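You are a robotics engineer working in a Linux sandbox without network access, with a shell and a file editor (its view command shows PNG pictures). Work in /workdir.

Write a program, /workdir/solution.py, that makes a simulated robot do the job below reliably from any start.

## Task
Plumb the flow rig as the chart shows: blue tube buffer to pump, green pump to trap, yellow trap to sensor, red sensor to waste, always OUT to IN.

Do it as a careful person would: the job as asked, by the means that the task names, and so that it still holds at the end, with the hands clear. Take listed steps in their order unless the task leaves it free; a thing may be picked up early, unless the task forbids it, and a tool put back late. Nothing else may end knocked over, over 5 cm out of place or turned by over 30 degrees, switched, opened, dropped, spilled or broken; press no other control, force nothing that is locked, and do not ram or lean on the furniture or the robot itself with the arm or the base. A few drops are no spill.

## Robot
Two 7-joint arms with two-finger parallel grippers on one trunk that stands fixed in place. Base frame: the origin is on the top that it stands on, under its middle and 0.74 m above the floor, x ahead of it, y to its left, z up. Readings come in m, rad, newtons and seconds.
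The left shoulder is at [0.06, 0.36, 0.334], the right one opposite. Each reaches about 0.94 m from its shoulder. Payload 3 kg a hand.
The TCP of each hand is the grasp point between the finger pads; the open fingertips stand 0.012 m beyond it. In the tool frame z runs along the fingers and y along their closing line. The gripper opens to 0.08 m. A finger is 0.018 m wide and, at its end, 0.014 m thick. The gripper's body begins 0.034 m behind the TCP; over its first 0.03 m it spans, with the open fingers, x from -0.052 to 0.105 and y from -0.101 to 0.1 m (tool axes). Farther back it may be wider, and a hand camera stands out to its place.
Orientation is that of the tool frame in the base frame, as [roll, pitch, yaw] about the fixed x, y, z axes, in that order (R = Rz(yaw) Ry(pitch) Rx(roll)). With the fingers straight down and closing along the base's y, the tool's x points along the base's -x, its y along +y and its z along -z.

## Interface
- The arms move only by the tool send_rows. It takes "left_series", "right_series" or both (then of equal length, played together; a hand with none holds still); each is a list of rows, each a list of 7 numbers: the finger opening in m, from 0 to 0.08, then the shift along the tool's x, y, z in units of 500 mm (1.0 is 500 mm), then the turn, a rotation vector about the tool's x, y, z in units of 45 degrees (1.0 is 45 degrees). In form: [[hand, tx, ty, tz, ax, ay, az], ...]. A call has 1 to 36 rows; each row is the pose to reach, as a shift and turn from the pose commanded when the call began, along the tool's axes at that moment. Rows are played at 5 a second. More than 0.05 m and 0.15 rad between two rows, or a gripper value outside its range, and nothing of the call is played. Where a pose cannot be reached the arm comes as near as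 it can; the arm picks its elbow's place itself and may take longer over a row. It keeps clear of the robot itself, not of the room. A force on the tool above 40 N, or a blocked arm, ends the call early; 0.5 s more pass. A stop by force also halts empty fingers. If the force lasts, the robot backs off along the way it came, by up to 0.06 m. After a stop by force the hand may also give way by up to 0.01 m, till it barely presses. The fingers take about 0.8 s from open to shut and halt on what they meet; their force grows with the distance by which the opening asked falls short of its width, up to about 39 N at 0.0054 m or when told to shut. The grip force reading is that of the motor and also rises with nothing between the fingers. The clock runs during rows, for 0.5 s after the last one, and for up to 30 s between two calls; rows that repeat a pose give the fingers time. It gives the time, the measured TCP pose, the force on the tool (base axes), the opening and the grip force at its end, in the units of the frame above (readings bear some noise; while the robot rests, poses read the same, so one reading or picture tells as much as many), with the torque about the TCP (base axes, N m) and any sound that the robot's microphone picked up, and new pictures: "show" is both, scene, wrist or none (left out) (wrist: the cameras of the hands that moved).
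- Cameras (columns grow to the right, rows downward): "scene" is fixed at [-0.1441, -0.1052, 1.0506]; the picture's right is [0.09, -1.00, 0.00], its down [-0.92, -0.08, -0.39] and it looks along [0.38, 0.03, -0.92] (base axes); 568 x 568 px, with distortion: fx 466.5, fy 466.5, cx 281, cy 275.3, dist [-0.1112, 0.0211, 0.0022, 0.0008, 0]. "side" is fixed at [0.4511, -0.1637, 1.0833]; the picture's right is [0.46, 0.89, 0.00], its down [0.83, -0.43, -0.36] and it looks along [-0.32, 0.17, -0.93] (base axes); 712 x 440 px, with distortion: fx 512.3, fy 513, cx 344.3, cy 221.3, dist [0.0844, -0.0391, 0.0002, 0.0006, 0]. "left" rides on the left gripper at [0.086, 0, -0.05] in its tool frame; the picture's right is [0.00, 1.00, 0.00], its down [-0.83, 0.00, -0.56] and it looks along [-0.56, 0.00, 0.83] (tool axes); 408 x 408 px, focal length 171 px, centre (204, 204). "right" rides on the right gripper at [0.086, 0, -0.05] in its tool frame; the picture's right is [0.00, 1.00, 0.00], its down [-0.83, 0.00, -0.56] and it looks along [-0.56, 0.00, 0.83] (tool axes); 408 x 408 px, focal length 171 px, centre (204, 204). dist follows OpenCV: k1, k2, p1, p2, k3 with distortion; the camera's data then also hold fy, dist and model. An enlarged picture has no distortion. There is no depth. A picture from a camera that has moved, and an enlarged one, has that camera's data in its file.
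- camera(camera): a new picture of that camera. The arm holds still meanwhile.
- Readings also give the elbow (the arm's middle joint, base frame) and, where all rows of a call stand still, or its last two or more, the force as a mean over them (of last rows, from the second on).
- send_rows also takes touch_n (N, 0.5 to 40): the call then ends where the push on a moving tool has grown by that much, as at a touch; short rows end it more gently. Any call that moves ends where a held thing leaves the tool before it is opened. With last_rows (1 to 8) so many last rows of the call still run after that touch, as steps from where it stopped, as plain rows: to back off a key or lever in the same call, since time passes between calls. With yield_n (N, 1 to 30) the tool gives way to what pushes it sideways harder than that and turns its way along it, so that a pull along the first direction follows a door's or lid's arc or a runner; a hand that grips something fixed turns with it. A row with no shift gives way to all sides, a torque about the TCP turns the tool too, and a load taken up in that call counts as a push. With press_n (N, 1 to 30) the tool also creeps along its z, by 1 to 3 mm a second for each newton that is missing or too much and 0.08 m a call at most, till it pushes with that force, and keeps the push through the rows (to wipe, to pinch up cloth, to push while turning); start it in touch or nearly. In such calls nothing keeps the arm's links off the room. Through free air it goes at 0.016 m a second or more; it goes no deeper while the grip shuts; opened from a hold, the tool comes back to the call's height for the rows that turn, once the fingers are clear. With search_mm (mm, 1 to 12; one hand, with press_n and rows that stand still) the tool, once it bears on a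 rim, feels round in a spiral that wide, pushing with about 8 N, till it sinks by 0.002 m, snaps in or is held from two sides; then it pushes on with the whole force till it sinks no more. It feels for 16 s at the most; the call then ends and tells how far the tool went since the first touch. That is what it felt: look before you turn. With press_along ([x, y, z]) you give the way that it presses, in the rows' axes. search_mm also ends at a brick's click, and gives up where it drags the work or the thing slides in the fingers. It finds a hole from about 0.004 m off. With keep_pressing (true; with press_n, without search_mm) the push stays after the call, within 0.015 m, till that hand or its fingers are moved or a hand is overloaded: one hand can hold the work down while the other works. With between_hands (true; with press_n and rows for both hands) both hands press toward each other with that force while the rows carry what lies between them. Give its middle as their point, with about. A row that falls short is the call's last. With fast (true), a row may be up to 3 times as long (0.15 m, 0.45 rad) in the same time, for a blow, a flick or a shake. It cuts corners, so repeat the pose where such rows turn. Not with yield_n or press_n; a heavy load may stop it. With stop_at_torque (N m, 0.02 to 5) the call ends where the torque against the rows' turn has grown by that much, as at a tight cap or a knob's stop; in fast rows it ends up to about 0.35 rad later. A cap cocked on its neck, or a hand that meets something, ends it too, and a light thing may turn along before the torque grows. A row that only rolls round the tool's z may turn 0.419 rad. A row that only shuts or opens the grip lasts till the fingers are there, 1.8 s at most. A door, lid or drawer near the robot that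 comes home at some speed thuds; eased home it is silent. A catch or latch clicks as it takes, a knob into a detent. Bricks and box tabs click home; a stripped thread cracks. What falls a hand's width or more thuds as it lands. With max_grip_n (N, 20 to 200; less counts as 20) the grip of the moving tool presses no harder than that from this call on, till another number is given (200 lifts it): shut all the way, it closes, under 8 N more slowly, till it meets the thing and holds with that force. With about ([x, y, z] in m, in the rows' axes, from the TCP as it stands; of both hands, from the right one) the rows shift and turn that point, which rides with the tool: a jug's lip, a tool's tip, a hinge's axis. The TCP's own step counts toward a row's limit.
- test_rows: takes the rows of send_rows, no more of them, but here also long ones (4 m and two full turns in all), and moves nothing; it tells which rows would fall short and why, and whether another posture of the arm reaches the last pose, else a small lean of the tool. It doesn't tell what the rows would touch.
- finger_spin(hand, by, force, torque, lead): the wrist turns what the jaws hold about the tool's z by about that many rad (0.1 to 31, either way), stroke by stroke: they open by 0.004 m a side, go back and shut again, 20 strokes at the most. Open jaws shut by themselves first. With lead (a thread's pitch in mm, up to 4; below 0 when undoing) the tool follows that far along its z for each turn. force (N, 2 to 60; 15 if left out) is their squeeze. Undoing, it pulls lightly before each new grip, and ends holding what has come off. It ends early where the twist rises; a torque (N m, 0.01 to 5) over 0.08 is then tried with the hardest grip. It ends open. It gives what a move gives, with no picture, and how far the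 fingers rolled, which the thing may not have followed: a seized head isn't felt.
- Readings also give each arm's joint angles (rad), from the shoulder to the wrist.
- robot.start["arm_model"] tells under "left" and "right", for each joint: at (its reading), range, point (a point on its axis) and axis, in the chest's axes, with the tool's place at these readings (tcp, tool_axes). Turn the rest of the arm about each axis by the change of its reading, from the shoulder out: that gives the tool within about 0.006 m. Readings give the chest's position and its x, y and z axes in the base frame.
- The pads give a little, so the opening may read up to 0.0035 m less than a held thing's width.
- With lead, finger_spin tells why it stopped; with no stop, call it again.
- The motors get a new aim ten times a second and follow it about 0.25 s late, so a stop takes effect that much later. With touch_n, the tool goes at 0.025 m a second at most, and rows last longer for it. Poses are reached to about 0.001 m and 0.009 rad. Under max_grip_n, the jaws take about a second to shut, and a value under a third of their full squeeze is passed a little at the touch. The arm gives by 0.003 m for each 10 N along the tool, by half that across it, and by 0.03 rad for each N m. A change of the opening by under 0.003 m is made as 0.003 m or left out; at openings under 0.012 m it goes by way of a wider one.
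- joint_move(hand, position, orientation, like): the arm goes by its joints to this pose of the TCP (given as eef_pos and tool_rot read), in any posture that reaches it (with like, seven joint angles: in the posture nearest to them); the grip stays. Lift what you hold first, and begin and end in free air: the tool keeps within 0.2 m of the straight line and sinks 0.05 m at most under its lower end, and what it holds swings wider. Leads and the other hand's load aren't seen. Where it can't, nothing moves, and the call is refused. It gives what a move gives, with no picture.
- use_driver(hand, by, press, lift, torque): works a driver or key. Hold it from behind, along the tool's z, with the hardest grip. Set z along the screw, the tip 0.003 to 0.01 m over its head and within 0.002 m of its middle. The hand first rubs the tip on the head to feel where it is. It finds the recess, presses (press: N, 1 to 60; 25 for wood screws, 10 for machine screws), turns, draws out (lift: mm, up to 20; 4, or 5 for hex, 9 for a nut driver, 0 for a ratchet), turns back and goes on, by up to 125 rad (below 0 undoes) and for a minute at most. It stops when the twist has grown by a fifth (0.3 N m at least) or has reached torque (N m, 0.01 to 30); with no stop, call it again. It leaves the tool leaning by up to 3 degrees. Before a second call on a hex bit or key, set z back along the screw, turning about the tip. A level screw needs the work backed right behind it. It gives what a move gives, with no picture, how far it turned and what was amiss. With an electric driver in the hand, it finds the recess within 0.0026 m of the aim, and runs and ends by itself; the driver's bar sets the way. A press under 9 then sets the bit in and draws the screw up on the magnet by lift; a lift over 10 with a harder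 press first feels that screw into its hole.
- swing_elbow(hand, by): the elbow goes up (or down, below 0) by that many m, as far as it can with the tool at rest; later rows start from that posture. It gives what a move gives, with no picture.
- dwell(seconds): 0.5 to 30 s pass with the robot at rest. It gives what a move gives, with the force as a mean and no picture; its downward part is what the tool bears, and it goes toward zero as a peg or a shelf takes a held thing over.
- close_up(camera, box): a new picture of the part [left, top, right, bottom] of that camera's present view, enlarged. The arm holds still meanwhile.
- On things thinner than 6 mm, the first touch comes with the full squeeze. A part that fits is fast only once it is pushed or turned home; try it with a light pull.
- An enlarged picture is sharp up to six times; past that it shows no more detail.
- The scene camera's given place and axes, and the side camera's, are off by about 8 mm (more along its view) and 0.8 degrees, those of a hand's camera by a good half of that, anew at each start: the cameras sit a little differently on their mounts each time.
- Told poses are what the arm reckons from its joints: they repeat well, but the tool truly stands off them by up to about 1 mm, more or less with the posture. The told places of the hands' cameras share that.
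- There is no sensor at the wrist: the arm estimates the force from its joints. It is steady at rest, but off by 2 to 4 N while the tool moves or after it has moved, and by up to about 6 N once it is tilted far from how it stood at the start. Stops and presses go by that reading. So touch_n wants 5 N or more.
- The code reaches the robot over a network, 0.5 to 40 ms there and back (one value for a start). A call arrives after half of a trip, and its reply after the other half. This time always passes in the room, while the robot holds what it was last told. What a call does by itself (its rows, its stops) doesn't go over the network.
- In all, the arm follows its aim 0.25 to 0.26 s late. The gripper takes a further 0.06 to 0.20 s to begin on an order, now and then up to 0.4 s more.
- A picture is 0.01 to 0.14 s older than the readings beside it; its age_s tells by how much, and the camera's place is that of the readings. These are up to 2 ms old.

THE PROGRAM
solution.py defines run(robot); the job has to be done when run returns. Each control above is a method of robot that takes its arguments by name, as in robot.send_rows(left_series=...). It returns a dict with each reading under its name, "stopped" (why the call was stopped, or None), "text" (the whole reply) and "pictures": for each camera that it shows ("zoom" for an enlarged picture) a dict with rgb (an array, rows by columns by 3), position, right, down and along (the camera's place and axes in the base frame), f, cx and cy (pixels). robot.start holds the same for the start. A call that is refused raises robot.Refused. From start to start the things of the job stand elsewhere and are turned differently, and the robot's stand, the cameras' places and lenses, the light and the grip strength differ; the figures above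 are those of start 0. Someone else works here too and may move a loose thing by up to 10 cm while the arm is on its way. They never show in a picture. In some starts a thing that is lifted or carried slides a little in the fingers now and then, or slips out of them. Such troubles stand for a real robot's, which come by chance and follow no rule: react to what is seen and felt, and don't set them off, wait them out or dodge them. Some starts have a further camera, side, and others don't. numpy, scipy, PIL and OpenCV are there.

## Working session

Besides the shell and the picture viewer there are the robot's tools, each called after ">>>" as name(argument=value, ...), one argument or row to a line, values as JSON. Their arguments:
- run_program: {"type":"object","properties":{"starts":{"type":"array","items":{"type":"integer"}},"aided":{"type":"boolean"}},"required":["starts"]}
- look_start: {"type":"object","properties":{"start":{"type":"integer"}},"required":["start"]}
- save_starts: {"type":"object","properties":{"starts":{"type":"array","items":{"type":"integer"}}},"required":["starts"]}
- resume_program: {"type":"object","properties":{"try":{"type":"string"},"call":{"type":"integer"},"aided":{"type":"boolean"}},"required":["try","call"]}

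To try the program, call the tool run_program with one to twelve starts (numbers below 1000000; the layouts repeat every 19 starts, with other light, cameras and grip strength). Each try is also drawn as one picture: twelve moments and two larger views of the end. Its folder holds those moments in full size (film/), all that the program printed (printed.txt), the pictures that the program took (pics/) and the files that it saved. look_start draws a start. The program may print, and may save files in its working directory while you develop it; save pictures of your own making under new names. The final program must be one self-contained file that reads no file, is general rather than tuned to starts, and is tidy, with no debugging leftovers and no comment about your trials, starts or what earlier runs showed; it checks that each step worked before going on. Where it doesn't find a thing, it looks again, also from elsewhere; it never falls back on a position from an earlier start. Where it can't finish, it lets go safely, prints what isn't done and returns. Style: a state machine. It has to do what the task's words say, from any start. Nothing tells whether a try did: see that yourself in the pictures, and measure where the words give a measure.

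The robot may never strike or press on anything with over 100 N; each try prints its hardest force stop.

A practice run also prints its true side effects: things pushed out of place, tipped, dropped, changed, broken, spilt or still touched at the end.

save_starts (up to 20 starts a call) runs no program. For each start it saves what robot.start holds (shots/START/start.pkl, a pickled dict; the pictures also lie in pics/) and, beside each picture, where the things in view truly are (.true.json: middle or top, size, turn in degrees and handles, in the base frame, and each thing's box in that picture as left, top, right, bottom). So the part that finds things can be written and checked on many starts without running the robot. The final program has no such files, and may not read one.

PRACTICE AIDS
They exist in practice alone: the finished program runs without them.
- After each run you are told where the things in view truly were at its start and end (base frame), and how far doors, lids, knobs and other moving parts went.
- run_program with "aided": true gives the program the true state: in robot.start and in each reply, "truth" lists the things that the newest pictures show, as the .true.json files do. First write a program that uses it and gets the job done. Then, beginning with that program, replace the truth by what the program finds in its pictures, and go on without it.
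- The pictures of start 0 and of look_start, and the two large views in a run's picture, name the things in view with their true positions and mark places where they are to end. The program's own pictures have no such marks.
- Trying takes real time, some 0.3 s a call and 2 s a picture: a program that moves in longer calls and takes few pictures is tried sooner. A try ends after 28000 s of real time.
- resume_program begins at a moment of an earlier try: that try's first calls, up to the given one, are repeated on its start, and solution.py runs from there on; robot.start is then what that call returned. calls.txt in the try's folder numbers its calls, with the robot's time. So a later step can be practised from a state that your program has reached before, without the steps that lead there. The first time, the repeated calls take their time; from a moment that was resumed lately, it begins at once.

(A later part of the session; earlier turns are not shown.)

```bash
cd /workdir && sed -n 381,760p src/e_job.py
```

```text
        for place, tilt in (([x - 0.02, y, 0.18], -20.0),
                            ([x - 0.075, y + 0.08 * side, 0.16], -6.0),
                            ([x - 0.075, y - 0.08 * side, 0.16], -6.0)):
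            self.travel(Pose(np.array(place), tool_axes(0.0, tilt)))
            views.append(self.look(area))
        self.connectors = measure_connectors(views, effort.port.colour, self.rig, self.target)
        self.clouds = {colour: np.r_[tube_points(views, colour, self.rig),
                                     nose_points(views, colour, self.rig, self.target)]
                       for colour in PAINTS}

    def survey(self):
        """Take a close look at the loose ends, and at their tube for places to grip it."""
        effort = self.effort
        self.measure()
        self.lines = [(connector, line_behind(connector, self.clouds[effort.port.colour]))
                      for connector in self.connectors if effort.parked is None
                      or np.linalg.norm(connector.centre - effort.parked.centre) > 0.012]
        for port, connector in itertools.product((effort.port, effort.port.partner),
                                                 self.connectors):
            depth, beside = self.depth_in(port, connector)
            if beside < 0.003 and depth > NOSE[1] - NOSE[0] - 0.0015:
                self.plugged.add(port)
                return self.choose_port
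        return self.choose_grip if self.lines else self.seek

    def follow_tube(self):
        """The loose end is hidden or caught: follow the tube from its other end instead."""
        effort, anchor = self.effort, self.anchor
        self.target = anchor.at(-0.08) + 0.07 * self.rig.outward(effort.port)
        self.take_arm(min(self.arms, key=lambda arm: arm.side * self.target[1]))
        self.measure()
        effort.idle_looks, effort.stuck, self.connectors = 0, set(), []
        line = line_from(anchor, effort.port.colour, self.clouds)
        if not line:
            return self.seek
        spot, point, way = line[-1]
        self.lines = [(Connector(point - spot * way * [1, 1, 0], way), line)]
        return self.choose_grip

    def depth_in(self, port, connector):
        """How deep the nose's tip is in the port, and how far from the port's axis."""
        depth, side, height = (connector.at(NOSE[1]) - self.rig.mouth(port)) @ self.rig.axes
        return depth, np.hypot(side, height)

    def ranked_grips(self, grips, arm):
        """The grips that this arm may reach, with what they cost it, the cheapest first."""
        ranked = [replace(grip, cost=grip.cost + strain(grip.pose, arm.side)
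                          + 1.5 * (grip.fit_to_plug and not self.can_plug(arm))) for grip in grips]
        return sorted((grip for grip in ranked if grip.cost < np.inf), key=lambda grip: grip.cost)

    def choose_grip(self):
        """Take the cheapest grip that the arm reaches, unless the other arm has a better one."""
        effort, grips, scene = self.effort, [], (self.clouds, self.rig, self.plugged)
        for connector, line in self.lines:
            lag = self.lag(connector, [end for end, _ in self.lines])
            for grip in possible_grips(connector, line, effort.port, *scene):
                risk = winding_risk(grip.point, effort.port, *scene)
                grip.cost += min(100.0 * lag, 3.0) + 20.0 * risk / (1 + len(effort.used_spots) // 2)
                for bad in effort.bad_grips:
                    grip.cost += 2.0 * np.exp(-np.linalg.norm(grip.pose.position - bad) / 0.01)
                grips.append(grip)
        own, other = (self.ranked_grips(grips, arm) for arm in (self.arm, self.other_arm()))
        if other and not effort.stuck:
            own = [grip for grip in own if grip.cost < other[0].cost + 1.2]
        self.arm.opening = 0.025
        self.grip = self.first_in_reach(own, lambda grip: grip.way_in[0])
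        if self.grip is not None:
            return self.hover
        effort.stuck = {self.arm.name}
        return self.seek

    # --- taking it ----------------------------------------------------------------------------

    def hover(self):
        """Stand over the place to be gripped and check that the connector still lies there."""
        grip, effort = self.grip, self.effort
        above, colour = grip.way_in[0], effort.port.colour
        self.arm.opening = grip.opening
        self.travel(above)
        if self.arm.miss(above) > 0.008:
            self.note_bad_grip()
            raise Setback("the hand doesn't get over the connector")
        view = self.look(around(grip.point, 0.035, 0.01))
        if grip.on_collar:
            seen = fit_connector([view], colour, grip.connector, (0.004, 0.004, 0.0003, 8, 1))
            shift = np.linalg.norm(seen.centre - grip.connector.centre)
            there = seen.quality > 0.6 and shift < 0.003
        else:
            patch = grip.point + grid(*[np.linspace(-0.005, 0.005, 5)] * 2, [0.0])[:, :, 0]
            there = view.sample(view.paints[colour] + view.covered(colour), patch).max() > 0.5
        if there or effort.rechecked:
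            effort.rechecked = False
            return self.take
        effort.rechecked, self.grip = True, None
        return self.seek

    def note_bad_grip(self):
        """Shun this place from now on; after three bad grips the other arm gets a turn."""
        self.effort.bad_grips.append(self.grip.pose.position)
        if len(self.effort.bad_grips) % 3 == 0:
            self.effort.stuck = {self.arm.name}

    def take(self):
        """Feel down to the connector, shut the fingers and judge by their width what they hold."""
        grip, arm, effort = self.grip, self.arm, self.effort
        if arm.feel_to(*grip.way_in[1:]) < 0.006:
            arm.set_opening(0.0)
        if not self.holding() or arm.width > grip.widths[1]:
            self.note_bad_grip()
            self.let_go()
            return self.seek
        effort.stuck, effort.idle_looks = set(), 0
        grip.fit_to_plug &= arm.pose.is_near(grip.pose, 0.003, 5)
        grip.held = arm.pose.inverse() @ grip.pose @ grip.held
        grip.held.position[1] = 0.0
        depth, beside = self.depth_in(effort.port, grip.connector)
        if depth > 0.0 and beside < 0.005 and grip.fit_to_plug:
            return self.press
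        self.follow(arm.pose.drawn_back(0.024))
        ready = grip.fit_to_plug and self.can_plug(arm) and not effort.parking
        return self.carry if ready else self.lay_out

    def free_space(self, place):
        """How far the other tubes are from a place on the table, as the overview showed them."""
        offsets = 0.002 * grid(np.arange(-40, 26), np.arange(-25, 26), [0.0])[:, :, 0]
        lying = np.r_[place[:2], TUBE_RADIUS] + offsets
        rise = PORT_HEIGHT + 0.008 + self.rig.to_rig(lying)[..., :1] / 3  # of a tube from a port
        hanging = lying + np.clip(rise, 0.0, PORT_HEIGHT) * UP
        (x, y, _), view, free = np.moveaxis(offsets, -1, 0), self.overview, 0.05
        for colour in set(PAINTS) - {self.effort.port.colour}:
            hung = any(port.colour == colour for port in self.plugged)
            taken = view.sample(view.paints[colour], hanging if hung else lying) > 0.4
            tail = 0.04 * hung  # a hanging tube would also prop up the tube behind the connector
            free = np.hypot(1.2 * (x - np.clip(x, -tail, 0.0)), y)[taken].min(initial=free)
        return free

    def lane(self):
        """The y at which the connector in hand is best laid, and the cost per metre off it."""
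        effort, port = self.effort, self.effort.port
        if effort.parking:
            return (self.rig.mouth(port) + PARKING * self.rig.outward(port))[1], 25.0
        if effort.parked:
            return self.rig.mouth(port.partner)[1], 25.0
        if len(self.plugged) > 1 and not self.loops_round(port):
            return self.rig.mouth(port)[1], 15.0
        return (self.arm.pose.position[1] + self.rig.mouth(port)[1]) / 2, 6.0

    def place_cost(self, place):
        """How badly the connector in hand would lie at this place, for its next grip."""
        effort, y, (lane, price) = self.effort, place[1], self.lane()
        best_depth = 0.06 if MODULE_TOPS[effort.port.module][1] > 0.15 else 0.075
        cost = 30 * abs(self.rig.to_rig(place)[0] + best_depth) + price * abs(y - lane)
        cost += 70 * (0.05 - self.free_space(place))
        sides = [arm.side for arm in self.arms if self.can_plug(arm)]
        cost += 40 * max(sum(sides) * y - 0.04, 0.0)  # within easy reach of an arm that can plug
        others = [one for one in self.connectors
                  if one is not self.grip.connector and self.grip.trailing < 0.04]
        for other in [self.anchor] if self.anchor else others:  # keep to the port's side of it
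            apart = (place - other.centre) @ self.rig.outward(effort.port)
            cost += 70 * np.clip(0.05 - apart, 0.0, 0.04)
        for used in effort.used_spots:
            cost += np.exp(-np.linalg.norm(place - used) / 0.02)
        return cost

    def laying_places(self):
        """Places for the front of the stiff piece in the hand, with where the connector would end.

        Returns a list of (cost, place, end), the best first."""
        start, partner, places = self.grip.connector.centre, self.effort.port.partner, []
        for depth, y in itertools.product((0.05, 0.06, 0.075, 0.09, 0.11, 0.14),
                                          np.arange(-0.21, 0.211, 0.015)):
            place = np.array([self.rig.to_base([-depth, y, 0.0])[0], y, COLLAR[2]])
            if partner in self.plugged and np.linalg.norm(place - self.rig.mouth(partner)) > 0.21:
                continue
            distance = np.linalg.norm(start - place) + 1e-6
            end = place + (start - place) * min(self.grip.trailing / distance, 1.0)
            cost = self.place_cost(end) + 40 * max(self.arm.side * y - 0.06, 0.0)
            cost += 80 * max(min(self.grip.trailing, 0.05) - np.linalg.norm(end - start), 0.0)
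            places.append((cost, place, end))
        return sorted(places, key=lambda place: place[0])[:90]

    def laying_poses(self):
        """Grips as they could be set down to make the connector lie better, the best first."""
        grip, arm, options = self.grip, self.arm, []
        spare = min(0.015, self.slack(arm.pose) + 0.02)
        hand = grip.held.inverse().shifted([grip.trailing, 0.0, 0.0])
        share = min(grip.trailing / 0.08, 1.0)  # of the trailing tube in the connector's heading
        for (cost, place, end), heading, pitch in itertools.product(
                self.laying_places(), range(-180, 180, 15), (0, 10, -10)):
            pose = Pose(place, attitude(self.rig.yaw + heading, pitch)) @ hand
            height = max(pose.position[2] + abs(pitch) / 3000, lowest_height(pose.axes))
            pose = pose.at_height(height + 0.001)
            hardship = strain(pose, arm.side)
            if (hardship < 3.0 and abs(heading_of(-pose.axes[:, 0])) < 120
                    and pose.place(HAND_BODY)[:, 2].min() > 0.012
                    and self.slack(pose) > spare and self.room(pose) > 0.005):
                bend = share * wrap(heading_of(end - place) - heading)
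                across = abs(wrap(heading + bend))
                needed = 0.04 + 0.1 * np.sin(np.radians(min(across, 180 - across) - 25))
                total = cost + (1 - 0.6 * share) * across / 25 + abs(bend) / 60 + abs(pitch) / 30
                total += 60 * max(needed + self.rig.to_rig(end)[0], 0.0)  # room to grip it again
                options.append(replace(grip, point=end, pose=pose, cost=total + hardship))
        return sorted(options, key=lambda option: option.cost)

    def lay_out(self):
        """Lay the connector in a free place before the rig, pointing at it, for a better grip."""
        arm, effort = self.arm, self.effort
        chosen = self.first_in_reach(self.laying_poses(), lambda one: one.pose.shifted(0.025 * UP))
        if chosen is None:
            self.note_bad_grip()
            self.put_down()
            self.back_off()
            return self.seek
        self.target = chosen.point
        effort.used_spots.append(self.target)
        self.travel(chosen.pose.shifted(0.025 * UP))
        if not self.holding():
            raise Setback("the connector slipped out")
        arm.feel_to(chosen.pose)
        carry_on = self.grip.on_collar and self.can_plug(arm) and effort.looks < MOST_LOOKS
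        self.let_go()
        return self.survey if carry_on and not (effort.parking or arm.twisted) else self.seek

    # --- plugging it --------------------------------------------------------------------------

    def plug_pose(self, gap, yaw, roll):
        """The hand's pose that holds the nose that gap before the port.

        The nose points up a little, as the push bends the wrist the other way. Further pushes
        with the same grip try other slopes."""
        axes = attitude(self.rig.yaw + yaw, (2, 6, -2)[self.grip.presses % 3], roll)
        tip = self.rig.mouth(self.effort.port) - gap * self.rig.inward
        return Pose(tip - NOSE[1] * axes[:, 0], axes) @ self.grip.held.inverse()

    def way_to_port(self):
        """Poses that lead before the port, the last being the one to press from; or None."""
        for yaw, roll in self.arm.side * APPROACHES:
            before = self.plug_pose(0.012, 3 * yaw, roll)
            start, home = self.plug_pose(0.004, yaw, roll), self.plug_pose(-0.011, yaw, roll)
            if self.rig.clearance(home.place(HAND_BODY), self.plugged) > 0.0015:
                way = self.route(before, start, home)
                if way:
                    return way + [start]
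        return None

    def carry(self):
        """Bring the connector before its port."""
        way = self.way_to_port()
        if way is None:
            self.effort.too_short = {self.arm.name} if self.can_plug(self.other_arm()) else set()
            return self.lay_out
        self.follow(*way[:-1])
        return self.aim

    def aim(self):
        """Look how the connector now sits in the fingers, and set its nose before the hole."""
        arm, grip = self.arm, self.grip
        if not self.holding():
            raise Setback("the connector slipped out")
        expected = arm.pose @ grip.held
        view = arm.look(around(expected.position, 0.015, 0.015))
        seen = measure_held(view, self.effort.port.colour, expected)
        if seen is None:
            grip.held = arm.pose.inverse() @ expected.shifted(-0.012 * UP)  # it may hang lower
            return self.lay_out
        grip.held = arm.pose.inverse() @ seen
        grip.held.position[1] = 0.0
        sound = grip.presses < 3 and grip.lean < MOST_LEAN + 6 and not grip.by_the_rim
        way = sound and self.way_to_port()
        if not way:
            return self.lay_out
        arm.move(*way, step=0.008)
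        if arm.miss(way[-1]) > 0.006:
            raise Setback("the hand doesn't get to the port")
        return self.press

    def press(self):
        """Press the connector in, feeling for the hole and if need be rocking it, till it snaps."""
        arm, port, inward = self.arm, self.effort.port, self.rig.inward
        snapped = arm.push([arm.pose] * 3, inward, search_mm=5)
        if not snapped and self.holding():
            mouth = Pose(self.rig.mouth(port), self.rig.axes)
            hand = mouth.inverse() @ arm.pose
            poses = [mouth @ Pose(np.zeros(3), attitude(*turn)) @ hand for turn in ROCKING]
            snapped = arm.push(poses, inward)
        if snapped:
            self.plugged.add(port)
            self.verified = False
            self.let_go(0.02)
            return self.choose_port
        self.grip.presses += 1
        arm.move(arm.pose.shifted(-0.02 * inward), step=0.005)
        return self.aim

    # --- checking and ending ------------------------------------------------------------------

    def inspect(self):
        """Look at every port; those whose collar doesn't meet the panel are to be done again."""
        self.inspections += 1
        for arm in self.arms:
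            arm.heard_pop = False
        arm, unseen, self.crept = self.arm, set(self.plugged), []
        arm.opening = 0.08
        if arm.twisted:
            self.come_up()
        for y in -arm.side * np.array([0.17, 0.0, -0.17, 0.1, -0.1]):
            seats = {port: self.rig.seat(port) for port in unseen
                     if abs(self.rig.port_y(port) - y) < 0.13}
            if not seats:
                continue
            place = self.rig.to_base([-0.05, y, 0.15])
            place[1] = arm.side * np.clip(arm.side * place[1], -0.18, 0.08)
            self.travel(Pose(place, tool_axes(self.rig.yaw, -5.0)))
            view = arm.look(np.concatenate([around(seat.centre, 0.03) for seat in seats.values()]))
            gaps = {}
            for port, seat in seats.items():
                seen = fit_connector([view], port.colour, seat, (0.004, 0.001, 0.0001, 2, 1))
                gap = (seat.centre - seen.centre) @ self.rig.inward
                if seen.quality > 0.6 and gap < 0.0035:
                    gaps[port] = gap
            unseen -= set(gaps)
            flush = min([0.0002, *gaps.values()])
            self.crept += [port for port, gap in gaps.items()
                           if gap - flush > 0.0005 + 0.001 * self.reseated.count(port)]
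        self.plugged -= unseen
        self.verified = True
        return self.choose_port

    def reseat(self):
        """Take hold of a connector that has crept out a little, and press it home again."""
        self.effort, self.verified = Effort(self.crept.pop()), False
        self.reseated.append(self.effort.port)
        y = self.rig.mouth(self.effort.port)[1]
        self.take_arm(self.arm if self.arm.side * y < 0.05 else self.other_arm())
        arm, seat = self.arm, self.rig.seat(self.effort.port)
        self.grip = make_grip(seat, PLUG_SPOT, seat.at(PLUG_SPOT), seat.axis, self.rig.yaw, 24.0,
                              0.009)
        arm.opening = self.grip.opening + 0.003
        for yaw, roll in arm.side * APPROACHES:
            home = self.plug_pose(NOSE[0] - NOSE[1], yaw, roll)
            if self.rig.clearance(home.place(HAND_BODY), self.plugged) > 0.002:
                way = self.route(home.drawn_back(0.03), home)
                if way:
                    arm.move(*way)
                    if arm.feel_to(home) < 0.003:
                        arm.set_opening(0.0)
                    if self.holding():
                        arm.push([arm.pose] * 5, self.rig.inward, force=22)
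                    self.let_go(0.02)
                    break
        return self.choose_port

    def recover(self):
        """After a setback: put down what is held, get the hand clear and look afresh."""
        arm = self.arm
        if arm is None:
            return self.clear_the_way if self.setbacks < MOST_SETBACKS else None
        if self.holding() and self.failed_state in (self.take, self.carry, self.aim, self.press):
            self.back_off()
            return self.lay_out
        self.put_down()
        self.back_off()
        if self.setbacks >= MOST_SETBACKS:
            return self.finish
        if any(arm.rig is None for arm in self.arms):
            return self.find_the_rig
        busy = self.effort is not None and self.effort.port not in self.plugged
        return self.seek if busy else self.choose_port

    def finish(self):
        self.put_arm_away()
        return None


def run(robot):
    Plumber(robot).run()
```

```bash
cd /workdir && cat src/d_move.py; cat dev/wrap.py; cat dev/sum.py
```

```text
# ---------------------------------------------------------------------------------------------
# Moving
# ---------------------------------------------------------------------------------------------

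CAMERA_PLACE = np.array([0.086, 0.0, -0.05])
CAMERA_AXES = np.array([[0.0, 1.0, 0.0], [-0.827, 0.0, -0.563], [-0.563, 0.0, 0.827]])
CAMERA_FOCAL, CAMERA_SIZE = 171.0, 408
PARK_JOINTS = [0.95, -0.26, -0.55, 1.75, -0.14, 1.62, 0.41]  # the shoulder turned out of the way
WORK_JOINTS = [1.2, -0.3, 0.0, 2.55, 0.0, 0.95, 1.1]  # the elbow on top
TRAVEL_HEIGHTS = (0.076, 0.11, 0.14, 0.18, 0.22)


class Setback(Exception):
    """A step didn't work; the message says how."""


class Arm:
    """One arm with its hand and camera. side is +1 for the left arm and -1 for the right."""

    def __init__(self, robot, readings, name, side):
        self.robot, self.readings, self.name, self.side = robot, readings, name, side
        self.opening = min(readings[name + "_width"], 0.08)
        self.mount, self.white, self.rig = np.zeros(6), None, None
        self.park_pose = Pose(np.array([0.52, 0.22 * side, 0.55]), tool_axes())
        self.ready_pose = Pose(np.array([0.25, -0.02 * side, 0.29]), tool_axes())
        self.heard, self.heard_pop = "", False
        self.trail, self.pull = [], np.zeros(3)  # poses passed; the force of the last catch

    @property
    def pose(self):
        turn = Rotation.from_euler("xyz", self.readings[self.name + "_tool_rot"])
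        return Pose(np.array(self.readings[self.name + "_eef_pos"]), turn.as_matrix())

    @property
    def width(self):
        return self.readings[self.name + "_width"]

    @property
    def twisted(self):
        """Whether upper arm or forearm has crept round so far that it may run out of travel."""
        joints = self.readings[self.name + "_joint angles"]
        return abs(joints[2]) > 0.6 or abs(joints[4]) > 1.5

    def note(self, reply):
        self.readings.update(reply)
        self.heard = str(reply.get("heard", ""))
        self.heard_pop |= "pop" in self.heard
        return reply

    def series(self, poses):
        back, rows = self.pose.inverse(), []
        for pose in poses:
            local = back @ pose
            turn = Rotation.from_matrix(local.axes).as_rotvec() / (np.pi / 4)
            among_tubes = self.opening == 0.08 and pose.position[2] < 0.1  # don't spread there
            opening = min(self.width, 0.08) if among_tubes else self.opening
            rows.append([float(value) for value in (opening, *local.position / 0.5, *turn)])
        return {self.name + "_series": rows}

    def send(self, poses, **options):
        reply = self.note(self.robot.send_rows(**self.series(poses), **options))
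        self.trail += poses if self.miss(poses[-1]) < 0.01 else [self.pose]
        return reply

    def path(self, goals, step):
        return [pose for start, goal in zip((self.pose, *goals), goals)
                for pose in start.towards(goal, step)]

    def move(self, *goals, step=0.04):
        """Go through free air from goal to goal and come to rest at the last."""
        poses = self.path(goals, step) + [goals[-1]] * 2
        for first in range(0, len(poses), 36):
            stopped = self.send(poses[first:first + 36])["stopped"]
            if stopped:
                raise Setback(stopped)

    def haul(self, goals, limit, retreat):
        """Draw a tube slowly from goal to goal, and tell whether it came along.

        If it catches, the hand goes back the way it came, by retreat (m) at most."""
        poses, passed = self.path(goals, 0.02), [self.pose]
        while poses:
            stopped = self.send(poses[:36], touch_n=limit)["stopped"]
            count = np.argmin([self.miss(pose) for pose in poses[:36]]) + 1 if stopped else 36
            passed += poses[:count]
            if stopped and "as much as was asked" not in stopped:
                raise Setback(stopped)
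            self.pull = np.array(self.readings[self.name + "_contact_force"])
            if stopped and np.linalg.norm(self.pull) > limit - 1.5:
                self.move(*passed[-2::-1][:round(retreat / 0.02)], step=0.02)
                return False
            poses = self.path(poses[count:], 0.025)
        self.move(goals[-1])
        return True

    def retrace(self, height):
        """Go back the way the hand came, leaving out its dips, till it is that high."""
        poses = [pose for pose in reversed(self.trail) if pose.position[2] > 0.07]
        lower = list(itertools.takewhile(lambda pose: pose.position[2] < height, poses))
        if len(lower) < len(poses):
            self.set_opening(0.02)
            self.move(*poses[:len(lower) + 1])

    def raise_whole(self, height):
        """Turn the whole arm about its shoulder, till the hand is that high; the wrist rests."""
        shoulder = Pose(SHOULDER * [1, self.side, 1], np.eye(3))
        poses = [shoulder @ Pose(np.zeros(3), attitude(roll=-self.side * roll))
                 @ shoulder.inverse() @ self.pose for roll in range(0, 60, 4)]
        self.move(*[pose for pose in poses if pose.position[2] < height])

    def miss(self, goal):
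        """How far the fingertips and the hand are from where they should be."""
        probes = np.array([[0.0, 0.0, 0.0], [0.0, 0.1, -0.03], [0.1, 0.0, -0.05]])
        return np.linalg.norm(self.pose.place(probes) - goal.place(probes), axis=1).max()

    def feel_to(self, *goals):
        """Go slowly from goal to goal, ending at a touch. Returns how far short the hand is."""
        poses = self.path(goals, max(0.005, self.miss(goals[-1]) / 30)) + [goals[-1]]
        self.send(poses[:36], touch_n=7.0)
        return np.linalg.norm(self.pose.position - goals[-1].position)

    def push(self, poses, direction, force=30, **options):
        """Go through the poses while pushing firmly that way. Returns whether something snapped."""
        along = (direction @ self.pose.axes).tolist()
        self.send(poses, press_n=force, press_along=along, **options)
        return "snap" in self.heard

    def set_opening(self, opening):
        self.opening = opening
        self.send([self.pose] * 2)

    def can_reach(self, *poses):
        return "fall short" not in self.robot.test_rows(**self.series(poses))["text"]

    def swing_to(self, pose, joints):
        """Go by the joints to a pose high above the rig, into the posture nearest the given one."""
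        turn, self.trail = Rotation.from_matrix(pose.axes).as_euler("xyz"), []
        reply = self.note(self.robot.joint_move(hand=self.name, position=pose.position.tolist(),
                                                orientation=turn.tolist(), like=joints))
        if reply["stopped"] or self.miss(pose) > 0.02:
            raise Setback(reply["stopped"] or f"the {self.name} arm fell short")

    def look(self, points=None):
        """A picture from this hand's camera, enlarged about the points if any are given."""
        if points is None:
            picture = self.note(self.robot.camera(camera=self.name))["pictures"][self.name]
        else:
            local = self.pose.inverse().place(points) - CAMERA_PLACE - self.mount[:3]
            local = local @ CAMERA_AXES.T
            pixels = CAMERA_SIZE / 2 + CAMERA_FOCAL * local[:, :2] / np.maximum(local[:, 2:], 0.02)
            pixels = np.clip(pixels, 0, CAMERA_SIZE)
            half = max(np.ptp(pixels, axis=0).max(), CAMERA_SIZE / 6) / 2
            middle = np.clip((pixels.min(0) + pixels.max(0)) / 2, half, CAMERA_SIZE - half)
            box = [int(value) for value in (*(middle - half), *(middle + half))]
            picture = self.note(self.robot.close_up(camera=self.name, box=box))["pictures"]["zoom"]
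        if self.white is None:
            self.white = white_of(picture)
        return View(picture, self.pose.axes, self.mount, self.white)


def around(point, reach, height=0.0):
    """The corners of a box about a point."""
    return point + grid([-reach, reach], [-reach, reach], [-height, height]).reshape(-1, 3)




# ======================= development logging (not part of the final program) =======================
import pickle as _pk, time as _tm, traceback as _tb
np.set_printoptions(precision=4, suppress=True, linewidth=200)
_LOG = {'views': [], 'events': []}
_F = open('dev.txt', 'w')
def _say(*a):
    print(*a, file=_F, flush=True)
_PL = [None]; _LIMIT = 2000
class _Spy:
    def __init__(s, r): s._r = r; s.start = r.start; s.Refused = r.Refused; s.truth = None; s.n = 0
    def __getattr__(s, k):
        f = getattr(s._r, k)
        def g(**kw):
            r = f(**kw); s.n += 1
            if r.get('time_s', 0) > _LIMIT: raise RuntimeError('dev time limit')
            s.t = r.get('time_s', 0)
            if r.get('truth'): s.truth = r['truth']
            if k in ('camera', 'close_up'):
                s.pic = list(r['pictures'].values())[0]
            elif k == 'test_rows':
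                if 'fall short' in r['text']: _say('      test no:', r['text'][28:130])
            else:
                h = kw.get('hand') or ('left' if 'left_series' in kw else 'right')
                ex = [l for l in r['text'].split('\n') if not l.startswith(("left_", "right_", "chest", "time_s", "head")) and "joints allow" not in l]
                R = Rotation.from_euler('xyz', r[h + '_tool_rot']).as_matrix() @ np.diag([-1., 1, -1])
                e = Rotation.from_matrix(R).as_euler('ZYX', degrees=True) * [1, -1, 1]
                _say(f"    #{s.n} {r['time_s']} {k[:4]} {h[0]} {[a for a in kw if a.endswith('_n')] or ''} p", np.array(r[h + '_eef_pos']), np.round(e, 1), 'F', r[h + '_contact_force'], 'w', r[h + '_width'], 'q', np.round(r[h + '_joint angles'], 1), 'ey', r[h + '_elbow'][1], ' | '.join(ex)[:330])
            return r
        return g
_look = Arm.look
def _look2(self, points=None):
    v = _look(self, points); pl = _PL[0]
    ok, jpg = cv2.imencode('.png', np.ascontiguousarray(self.robot.pic['rgb'][..., ::-1]))
    g = pl.grip
    _LOG['views'].append(dict({k: x for k, x in self.robot.pic.items() if k != 'rgb'}, png=jpg, n=self.robot.n, cam=self.name, state=pl._state, pos=self.pose.position, axes=self.pose.axes, mount=self.mount, white=self.white, rig=None if self.rig is None else self.rig.pose, truth=self.robot.truth, colour=pl.effort and pl.effort.port.colour, port=pl.effort and PORTS.index(pl.effort.port), held=g and (g.held.position.copy(), g.held.axes), plugged=[PORTS.index(p) for p in pl.plugged], target=pl.target))
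    _say(f'    #{self.robot.n} view {len(_LOG["views"]) - 1}')
    return v
Arm.look = _look2
_fit = fit_connector
def fit_connector(views, colour, guess, spread, rounds=2):
    c = _fit(views, colour, guess, spread, rounds)
    if len(views) == 1: _say('      fit', colour, np.round((c.centre - guess.centre) * 1000, 1), round(heading_of(c.axis) - heading_of(guess.axis), 1), round(c.quality, 2))
    return c
_mh = measure_held
def measure_held(view, colour, expected):
    p = _mh(view, colour, expected)
    ts = [t for t in _PL[0].robot.truth or [] if t['name'] == colour + ' connector']
    t = min(ts, key=lambda t: np.linalg.norm(np.array(t['centre']) - expected.position)) if ts else None
    _say('      held', None if p is None else (np.round((p.position - expected.position) * 1000, 1), round(pitch_of(p.axes[:, 0]))), 'true', t and (np.round((np.array(t['centre']) - expected.position) * 1000, 1), t['tilt'] - 90))
    return p
pl_lines = lambda p: p.lines and not p.connectors
def _wrap_state(name):
    f = getattr(Plumber, name)
    def g(self):
        self._state = name; t = _tm.process_time()
        _say(name.upper(), self.effort and self.effort.port, self.arm and self.arm.name)
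        n0 = self.robot.n
        try: r = f(self)
        except (Setback, self.robot.Refused) as e: _say('  SETBACK', e); raise
        finally: _LOG['events'].append((name, self.effort and PORTS.index(self.effort.port), n0))
        if name == 'find_the_rig':
            for a in self.arms: _say('  rig', a.rig and a.rig.pose, a.mount)
        if name == 'seek': _say('  target', self.target)
        if name == 'follow_tube' and pl_lines(self): _say('  conn', self.lines[0][0].centre, round(heading_of(self.lines[0][0].axis)), 0, 0.0)
        if name == 'lay_out': _say('  end', self.target)
        if name == 'survey':
            for c in self.connectors: _say('  conn', c.centre, round(heading_of(c.axis)), round(pitch_of(c.axis)), round(c.quality, 2))
            for t_ in self.robot.truth or []:
                if t_['name'] == self.effort.port.colour + ' connector': _say('  true', t_['centre'], wrap(t_['yaw'] + 90), t_['tilt'] - 90)
        if name == 'choose_grip' and r.__name__ == 'hover':
            q = self.grip; e = Rotation.from_matrix(q.pose.axes @ np.diag([-1., 1, -1])).as_euler('ZYX', degrees=True) * [1, -1, 1]
            _say('  grip', q.pose.position, np.round(e), 'spot', round(q.spot, 3), 'open', round(q.opening, 3), 'cost', round(q.cost, 2), 'plug' if q.fit_to_plug else '', 'side', np.round(q.sidestep[:2] * 1000))
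        if _tm.process_time() - t > 2: _say('  cpu', round(_tm.process_time() - t, 1))
        return r
    g.__name__ = name
    setattr(Plumber, name, g)
for _n in 'clear_the_way find_the_rig choose_port seek survey follow_tube choose_grip hover take lay_out carry aim press inspect reseat recover finish'.split():
    if hasattr(Plumber, _n): _wrap_state(_n)
def run(robot):
    pl = _PL[0] = Plumber(_Spy(robot))
    try:
        pl.run()
    except Exception:
        _say(_tb.format_exc()); print(_tb.format_exc()[-500:] if 'dev time' not in _tb.format_exc() else 'DEV LIMIT')
    ev = _LOG['events']
    print(' '.join(f"{k}:" + ''.join({'seek': 's', 'survey': 'v', 'follow_tube': 'f', 'take': 't', 'lay_out': 'L', 'regrip': 'r', 'press': 'P', 'recover': '!', 'inspect': 'I', 'reseat': 'R'}.get(n, '') for n, p, _ in ev if p == k) for k in range(8)))
    _pk.dump(_LOG, open('log.pkl', 'wb'))
import sys,re
import numpy as np
run=sys.argv[1]; a=int(sys.argv[2]) if len(sys.argv)>2 else 0; b=int(sys.argv[3]) if len(sys.argv)>3 else 1e9
n=0; st=''; line=''; out=[]; view=0; first=True
def nums(s): return [float(x) for x in re.findall(r'-?\d+\.?\d*',s)]
for l in open(f'runs/{run}/dev.txt'):
    m=re.match(r'\s+#(\d+)',l)
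    if m: n=int(m[1])
    if not a<=n<=b: continue
    if l[0]!=' ':
        w=l.split(); st=w[0] if w else st
        if st in('SURVEY','FOLLOW_TUBE'): line+=f"\n#{n} {w[1][0]}:{w[4][:4]}{w[5][0]} {w[6][0]}{' FOLLOW'*(st!='SURVEY')}"; first=True
        elif st in('INSPECT','RESEAT','RECOVER','FINISH'): line+=f' [{st}]'
        elif st=='PRESS': line+=' P'
        elif st=='LAY_OUT': line+=' L'
    elif m and ' view ' in l:
        view=int(l.split()[-1])
        if st in('SURVEY','FOLLOW_TUBE') and first: line+=f' v{view}'; first=False
        if st=='AIM': line+=f' aim{view}'
    elif l.startswith('  conn'): v=nums(l); line+=f" c({v[0]*1000:.0f},{v[1]*1000:.0f},{v[2]*1000:.0f} h{v[3]:.0f} p{v[4]:.0f} q{v[5]*100:.0f})"
    elif l.startswith('  grip'): v=nums(l); line+=f" G(y{v[3]:.0f} t{v[4]:.0f} s{v[6]*1000:.0f} ${v[8]:.1f}{' plug' if 'plug' in l else ''}{' side%.0f,%.0f'%tuple(v[9:11]) if any(v[9:11]) else ''})"
    elif l.startswith('  end'): v=nums(l); line+=f"->{v[0]*1000:.0f},{v[1]*1000:.0f}"
    elif l.startswith('  SETBACK'): line+=' !'+re.sub(r'stopped in row \d+ \(\w+ hand\): ','',l[10:].strip())[:32]
    elif l.startswith('      held'): line+=' None' if 'held None' in l else ''
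    elif l.startswith('      fit') and st=='HOVER': v=nums(l); line+='' if v[-1]>0.6 and np.hypot(*v[:2])<3 else f' moved{v[:2]}q{v[-1]}'
    elif m:
        if st=='TAKE' and 'touch_n' in l and 'stopped' in l: line+=' touch'
        if st=='TAKE' and 'touch_n' in prev and ' w' not in line[line.rfind(' G('):]: line+=f" w{float(re.search(r' w (\S+)',l)[1])*1000:.1f}"
        if st=='LAY_OUT' and 'touch_n' in l: v=nums(l.split(' p ')[1]); line=line[:line.rfind(' L')+2]+''.join(re.findall(r' <[^>]*>',line[line.rfind(' L'):]))+f"({v[0]*1000:.0f},{v[1]*1000:.0f},{v[2]*1000:.0f} y{v[3]:.0f} t{v[4]:.0f})"
        h=re.search(r'heard: ([^|]*)',l)
        if h: line+=f" <{h[1].strip()}@{n}>"
    if m: prev=l
print(line)
```

```bash
cd /workdir && for s in 38 40 52; do echo == $s; cat runs/031_start$s/printed.txt | tail -3; python3 dev/sum.py 031_start$s; done
```

```text
== 38
All four tubes are plugged in.
0:svtP 1:svtPRI 2:svtsvsvtLsvtP 3:svtPR 4:svtP 5:svtLsvtLsvtLsvtLsvtLsvtLsvtP 6:svtLsvtPI 7:svtLsvtLsvtP

#40 b:BUFFO r v11 c(248,-46,6 h-2 p0 q92) c(240,-92,6 h-4 p0 q91) G(y-2 t26 s-7 $0.1 plug) touch w11.7 aim15 P <snap@62>
#71 b:PUMPI r v17 c(197,-35,6 h-64 p0 q91) G(y-44 t18 s-7 $0.7 plug) w12.0 aim21 P <snap@95>
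#104 g:TRAPI r v23 c(172,84,14 h29 p0 q89) G(y59 t22 s-7 $2.0 plug) w11.7 aim27 P <snap@128>
#134 g:PUMPO r v29 c(140,-82,6 h-64 p0 q90) G(y-44 t-0 s-7 $2.3) w39.3
#172 g:PUMPO r v34 c(140,-82,6 h-64 p0 q90) G(y-64 t-0 s5 $3.2) moved[2.8, -1.8]q0.92
#192 g:PUMPO r v39 c(140,-82,6 h-64 p0 q90) G(y-64 t-0 s5 $3.2) moved[2.9, -1.9]q0.91 w12.0 L(209,-30,15 y0 t-0)->204,-30
#225 g:PUMPO r v44 c(210,-25,6 h-45 p0 q90) G(y-25 t18 s-7 $0.6 plug) w12.0 aim48 P <snap@249>
#258 y:SENSI r v50 c(254,174,6 h6 p0 q91) c(249,223,7 h7 p-4 q84) G(y6 t13 s-37 $4.2) w2.7 L(167,-75,16 y0 t13)->204,-75
#293 y:SENSI r v55 c(195,-85,6 h-36 p0 q90) G(y-36 t18 s-11 $0.2 plug) w11.7 L(208,-75,16 y1 t18)->220,-75
#324 y:SENSI r v60 c(218,-73,6 h-28 p0 q90) G(y-8 t13 s-7 $0.5 plug) w12.0 L(182,-61,16 y0 t13)->190,-60
#355 y:SENSI r v65 c(196,-59,7 h-22 p-4 q91) G(y-22 t13 s-7 $0.0 plug) w11.7 L(197,-90,15 y0 t16)->205,-90
#386 y:SENSI r v70 c(201,-90,6 h-36 p0 q89) G(y-26 t13 s-7 $0.2 plug) touch w11.7 L(198,-105,20 y1 t3)->205,-105
#421 y:SENSI l v75 c(204,-103,6 h-35 p0 q90) G(y-15 t13 s-7 $0.5 plug) w12.0 L(199,-165,16 y0 t13)->206,-165
#453 y:TRAPO r v80 c(148,106,8 h68 p-10 q90) G(y58 t-0 s-11 $6.8 plug) w11.4 aim84 P <snap@477>
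#487 y:SENSI l v86 c(197,-114,6 h-47 p0 q90) G(y-17 t13 s-7 $0.7 plug) w12.0 aim90 P <snap@511>
#517 r:WASTI l v92 c(264,66,6 h-1 p0 q93) c(264,17,6 h1 p0 q82) G(y-3 t-28 s-159 $7.8) w2.1 L(99,-148,21 y45 t-28)->211,-35
#545 r:WASTI l v97 c(180,-19,6 h44 p0 q89) c(207,-34,6 h44 p0 q89) G(y45 t-0 s-62 $4.8) w2.7 L(161,-165,18 y0 t-0)->221,-163
#573 r:WASTI l v102 c(223,-160,6 h9 p0 q93) G(y9 t22 s-11 $0.2 plug) w11.4 aim106 P <snap@597>
#603 r:SENSO l v108 c(182,-37,7 h61 p-3 q90) G(y45 t-0 s-43 $4.9) w3.0 L(162,-134,16 y0 t0)->206,-135
#631 r:SENSO l v113 c(201,-104,6 h47 p0 q91) G(y37 t7 s-7 $0.3 plug) w11.7 aim117 P <snap@655> [INSPECT] [RESEAT] [RESEAT] [INSPECT] [FINISH]
== 40
All four tubes are plugged in.
0:svtP 1:svtP 2:svtP 3:svtLsvtP 4:svtsvsvtLsvtP 5:svtLsvtLsvtLsvtLsvtLsvtLsvtLsvtLsvtLsvtLsvtP 6:svtLsvtPI 7:svtLsvtP

#40 b:BUFFO r v11 c(210,-68,6 h-33 p0 q91) c(238,-27,6 h-34 p0 q90) G(y-24 t26 s-7 $0.5 plug) touch w11.6 aim15 P <snap@62>
#71 b:PUMPI r v17 c(214,-38,6 h-71 p0 q94) G(y-31 t18 s-7 $1.6 plug) w11.6 aim21 P <snap@95>
#108 g:TRAPI l v23 c(162,-156,6 h0 p0 q94) c(162,-206,6 h1 p0 q93) G(y0 t7 s-7 $1.5) w11.6 L(198,-30,16 y-0 t7)->204,-30
#140 g:TRAPI r v28 c(207,-30,6 h6 p0 q93) G(y6 t13 s-7 $0.0 plug) w11.6 aim32 P <snap@164>
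#170 g:PUMPO r v34 c(168,-71,7 h-70 p-3 q91) G(y-60 t13 s-7 $0.9 plug) w11.8 aim38 P <snap@197>
#206 y:SENSI r v40 c(131,192,6 h-18 p0 q92) c(113,146,6 h-18 p0 q88) G(y-17 t-28 s-38 $4.4) w2.3 L(167,-75,19 y-0 t-28)->205,-75
#234 y:SENSI r v45 c(206,-73,7 h5 p-4 q90) G(y5 t13 s5 $2.1) w11.6 L(234,-90,16 y-0 t17)->230,-90
#265 y:SENSI r v50 c(230,-89,6 h0 p0 q91) G(y10 t7 s-7 $1.5 plug) w11.4 L(223,-59,16 y0 t7)->230,-60
#293 y:SENSI r v55 c(231,-57,6 h5 p0 q91) G(y5 t7 s-7 $0.0 plug) w11.6 L(136,-60,21 y-0 t-3)->140,-60
#321 y:SENSI r v60 c(143,-60,7 h-1 p-3 q92) G(y-11 t7 s-7 $1.7 plug) w11.4 L(183,-61,17 y-0 t9)->190,-60
#352 y:SENSI r v65 c(190,-61,7 h0 p-3 q93) G(y0 t13 s-7 $0.0 plug) w11.6 L(197,-90,15 y-0 t16)->205,-90
#383 y:SENSI r v70 c(205,-89,7 h-1 p-5 q92) G(y-1 t13 s-7 $0.0 plug) w11.6 L(196,-61,35 y-0 t18)->205,-60
#414 y:SENSI r v75 c(206,-55,7 h8 p-5 q93) G(y8 t13 s-7 $0.0 plug) w11.6 L(163,-60,19 y-0 t8)->170,-60
#444 y:SENSI r v80 c(171,-59,7 h2 p-4 q92) G(y2 t7 s-7 $0.0 plug) w11.4 L(199,-106,21 y0 t1)->205,-105
#483 y:SENSI l v85 c(204,-105,7 h-4 p-5 q94) G(y-4 t13 s-7 $0.0 plug) w11.6 L(197,-165,16 y-0 t18)->205,-165
#511 y:TRAPO l v90 c(112,79,6 h73 p0 q92) G(y55 t-28 s-63 $6.8) w1.5
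#534 y:TRAPO l v95 c(112,78,6 h74 p0 q93) G(y32 t-28 s-80 $7.7)
#553 y:TRAPO l v100 c(112,78,6 h74 p0 q92) G(y32 t-28 s-80 $7.7) w2.1 L(138,-91,21 y-30 t-28)->182,-102
#581 y:TRAPO l v105 c(214,-114,6 h-19 p0 q93) c(195,-152,7 h-28 p-4 q92) G(y-9 t13 s-7 $0.2 plug) w11.8 aim109 P <snap@605>
#614 y:SENSI l v111 c(192,-127,6 h-59 p0 q91) G(y-39 t7 s-7 $0.6 plug) w11.6 aim115 P <snap@638>
#644 r:WASTI l v117 c(143,41,8 h87 p-6 q78) c(129,41,7 h73 p-4 q77) G(y41 t-28 s-64 $5.9) w2.7 L(159,-181,17 y1 t-18)->218,-176
#672 r:WASTI l v122 c(224,-180,6 h-4 p0 q93) G(y-4 t26 s-7 $0.5 plug) w11.6 aim126 P <snap@696>
#702 r:SENSO l v128 c(176,-37,6 h66 p0 q91) G(y52 t-15 s-37 $5.0) w2.5 L(168,-134,18 y1 t-15)->205,-135
#730 r:SENSO l v133 c(211,-115,6 h41 p0 q90) G(y31 t13 s-7 $1.1 plug side3,-5) w11.6 aim137 P <snap@754> [INSPECT] [FINISH]
== 52
lay_out: the tube is caught
All four tubes are plugged in.
0:svtLvtPR 1:svtPRI 2:svtLsvtP 3:svtP 4:svtL!svtLsvtP 5:svtLsvtLsvtLsvtLsvtLsvtLsvtLsvtP 6:svtP 7:svtLsvtLvsvtLsvtLvtLvtLvtLvtLvtLvtLvtLvtLvtLvtLvtLvtLvtLvtLvtLvtLvtLvtLvtLssvtLsvtLvtPI

#40 b:BUFFO r v11 c(152,-52,6 h24 p0 q93) c(172,-98,6 h23 p0 q92) G(y24 t-0 s-7 $1.7) w11.8 L(214,46,15 y0 t-0)->220,45
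#62 b:BUFFO r v15 c(221,46,6 h1 p0 q95) G(y1 t26 s-7 $0.5 plug) w11.7 aim19 P <snap@84>
#93 b:PUMPI r v21 c(200,44,6 h-51 p0 q92) G(y-41 t13 s-7 $0.5 plug) w11.7 aim25 P <snap@117>
#126 g:TRAPI r v27 c(241,-110,6 h-5 p0 q93) c(236,-159,6 h-5 p0 q92) G(y-5 t13 s-7 $0.1 plug) w11.7 aim31 P <snap@150>
#159 g:PUMPO r v33 c(224,-70,6 h-66 p0 q92) G(y-37 t13 s-69 $4.8) w2.9 L(163,-15,33 y0 t3)->221,-24
#187 g:PUMPO r v38 c(195,-67,6 h-74 p0 q93) G(y-44 t13 s-7 $1.5 plug) w11.8 aim42 P <snap@211>
#220 y:SENSI r v44 c(176,245,6 h18 p0 q95) c(183,201,7 h21 p-3 q84) G(y-2 t-15 s-7 $7.6) w11.9 L(198,-75,16 y0 t-15)->205,-75
#386 y:SENSI r v49 c(200,-81,8 h-50 p5 q89) G(y-30 t18 s-7 $0.5 plug) w11.6 L(198,-89,17 y0 t13)->205,-90
#417 y:SENSI r v54 c(205,-86,8 h-44 p2 q88) G(y-24 t13 s-7 $0.5 plug) w11.8 L(183,-75,15 y0 t11)->190,-75
#448 y:SENSI r v59 c(193,-76,6 h-41 p0 q89) G(y-31 t13 s-7 $0.2 plug) w11.9 L(212,-75,16 y0 t13)->220,-75
#479 y:SENSI r v64 c(223,-76,7 h-34 p3 q90) G(y-4 t13 s-7 $0.7 plug) w11.9 L(163,-74,15 y0 t10)->170,-75
#507 y:SENSI r v69 c(178,-80,6 h-43 p0 q87) G(y-43 t13 s-7 $0.1 plug) w11.6 L(200,-105,21 y0 t3)->205,-105
#544 y:SENSI l v74 c(208,-106,7 h-42 p4 q89) G(y-12 t13 s-7 $0.7 plug) w11.9 L(198,-165,16 y-0 t10)->205,-165
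#576 y:TRAPO r v79 c(175,138,6 h72 p0 q92) G(y72 t13 s-1 $3.3 side-6,2) w11.7 L(207,-1,29 y26 t13) !the tube is caught [RECOVER]
#609 y:TRAPO r v84 c(165,50,8 h50 p5 q71) G(y28 t-28 s-87 $5.9) w2.6 L(80,-106,20 y-0 t-28)->144,-79
#641 y:TRAPO l v89 c(175,-125,6 h18 p0 q94) c(165,-94,6 h4 p0 q94) G(y4 t7 s-11 $0.5 plug) w11.6 aim93 P <snap@665>
#671 y:SENSI l v95 c(181,-118,6 h-56 p0 q90) G(y-46 t7 s-7 $0.5 plug) w11.7 aim99 P <snap@695>
#701 r:WASTI l v101 c(264,84,6 h12 p0 q91) c(186,55,8 h102 p6 q77) G(y-14 t-28 s-164 $7.9) w2.1 L(90,-208,35 y30 t-38)->160,-78
#744 r:WASTI l v106 c(127,-48,6 h60 p0 q92) c(92,-131,7 h166 p4 q86) G(y-14 t-28 s-7 $5.3) w11.7 L(168,-140,20 y-105 t-13)->170,-135
#768 r:WASTI l v110 c(149,-144,8 h111 p7 q88) c(134,-42,6 h64 p0 q88)
#785 r:WASTI r v114 c(134,-41,7 h63 p3 q87) c(150,-144,9 h110 p10 q82) G(y100 t-28 s-7 $3.0) w11.7 L(182,-120,18 y-0 t-28)->190,-120
#817 r:WASTI l v119 c(214,-4,6 h19 p0 q95) c(164,-97,8 h57 p6 q91) G(y57 t-15 s-7 $2.1) w11.7 L(212,-194,17 y0 t-11)->220,-195
#841 r:WASTI l v123 c(200,-160,8 h46 p5 q90) G(y26 t7 s-7 $2.2) w11.7 L(224,-210,16 y-0 t2)->230,-210
#866 r:WASTI l v127 c(212,-172,8 h46 p5 q90) G(y26 t7 s-7 $2.2) w11.7 L(213,-165,16 y0 t2)->220,-165
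#891 r:WASTI l v131 c(201,-136,8 h46 p6 q91) G(y36 t7 s-7 $1.9) w11.6 L(214,-211,17 y-0 t1)->220,-210
#916 r:WASTI l v135 c(204,-157,8 h41 p5 q89) G(y31 t7 s-7 $1.9) w11.6 L(214,-150,17 y0 t2)->220,-150
#941 r:WASTI l v139 c(205,-130,8 h43 p6 q91) G(y33 t7 s-7 $1.9) w11.6 L(214,-180,17 y0 t1)->220,-180
#966 r:WASTI l v143 c(205,-144,8 h38 p6 q92) G(y28 t7 s-7 $1.9) w11.6 L(200,-210,21 y0 t-10)->205,-210
#991 r:WASTI l v147 c(198,-160,8 h32 p6 q93) G(y32 t-0 s-7 $1.7) w11.8 L(213,-135,16 y-0 t-6)->220,-135
#1016 r:WASTI l v151 c(201,-110,8 h43 p8 q91) G(y33 t7 s-7 $1.9) w11.6 L(185,-180,17 y-0 t-1)->190,-180
#1041 r:WASTI l v155 c(186,-156,8 h24 p7 q93) G(y24 t-0 s-7 $1.7) w11.7 L(184,-210,19 y-0 t-17)->190,-210
#1066 r:WASTI l v159 c(188,-166,8 h24 p5 q93) G(y24 t-0 s-7 $1.7) w11.8 L(214,-210,15 y0 t-6)->220,-210
#1091 r:WASTI l v163 c(206,-154,8 h34 p6 q92) G(y34 t7 s-7 $1.7) w11.6 L(163,-165,16 y-0 t1)->170,-165
#1116 r:WASTI l v167 c(167,-151,8 h17 p7 q93) G(y17 t-0 s-7 $1.7) w11.7 L(199,-135,16 y-0 t-6)->205,-135
#1141 r:WASTI l v171 c(191,-113,8 h36 p6 q92) G(y36 t7 s-7 $1.7) w11.6 L(222,-135,19 y0 t11)->230,-135
#1166 r:WASTI l v175 c(209,-111,8 h48 p7 q91) G(y28 t13 s-7 $2.1) w11.9 L(225,-180,16 y0 t6)->230,-180
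#1191 r:WASTI l v179 c(218,-154,8 h38 p6 q91) G(y28 t13 s-7 $1.9) w11.7 L(133,-150,15 y0 t7)->140,-150
#1216 r:WASTI l v183 c(140,-147,8 h9 p8 q92) G(y9 t-0 s-7 $1.7) w11.8 L(165,-195,18 y0 t-18)->170,-195
#1241 r:WASTI l v187 c(167,-184,8 h18 p6 q92) G(y18 t-15 s-7 $1.8) w11.7 L(134,-180,17 y-0 t-21)->140,-180
#1266 r:WASTI l v191 c(140,-175,8 h8 p7 q91) G(y8 t-28 s-7 $1.8) w11.7 L(134,-214,16 y30 t-35)->140,-210
#1291 r:WASTI l v195 c(139,-210,8 h33 p8 q89) G(y33 t-28 s5 $2.3) w11.7 L(146,-120,16 y-0 t-36)->140,-120
#1320 r:SENSO l v200 c(137,-112,8 h14 p7 q92) c(233,-92,6 h-25 p0 q84) G(y4 t7 s-11 $3.0 plug) w11.7 aim204 P <snap@1344>
#1350 r:WASTI l v206 c(266,-104,7 h-34 p3 q85) G(y31 t-28 s-163 $7.7) w2.9 L(125,-136,17 y-75 t-18)->224,-135
#1378 r:WASTI l v211 c(226,-246,6 h-54 p0 q88) G(y-14 t7 s-1 $5.5) w11.7 L(218,-196,17 y0 t7)->220,-195
#1426 r:WASTI l v215 c(240,-211,6 h-47 p0 q88) G(y-7 t30 s-7 $3.4 plug) w11.6 aim219 P <snap@1451> [INSPECT] [RESEAT] [RESEAT] [INSPECT] [FINISH]
```

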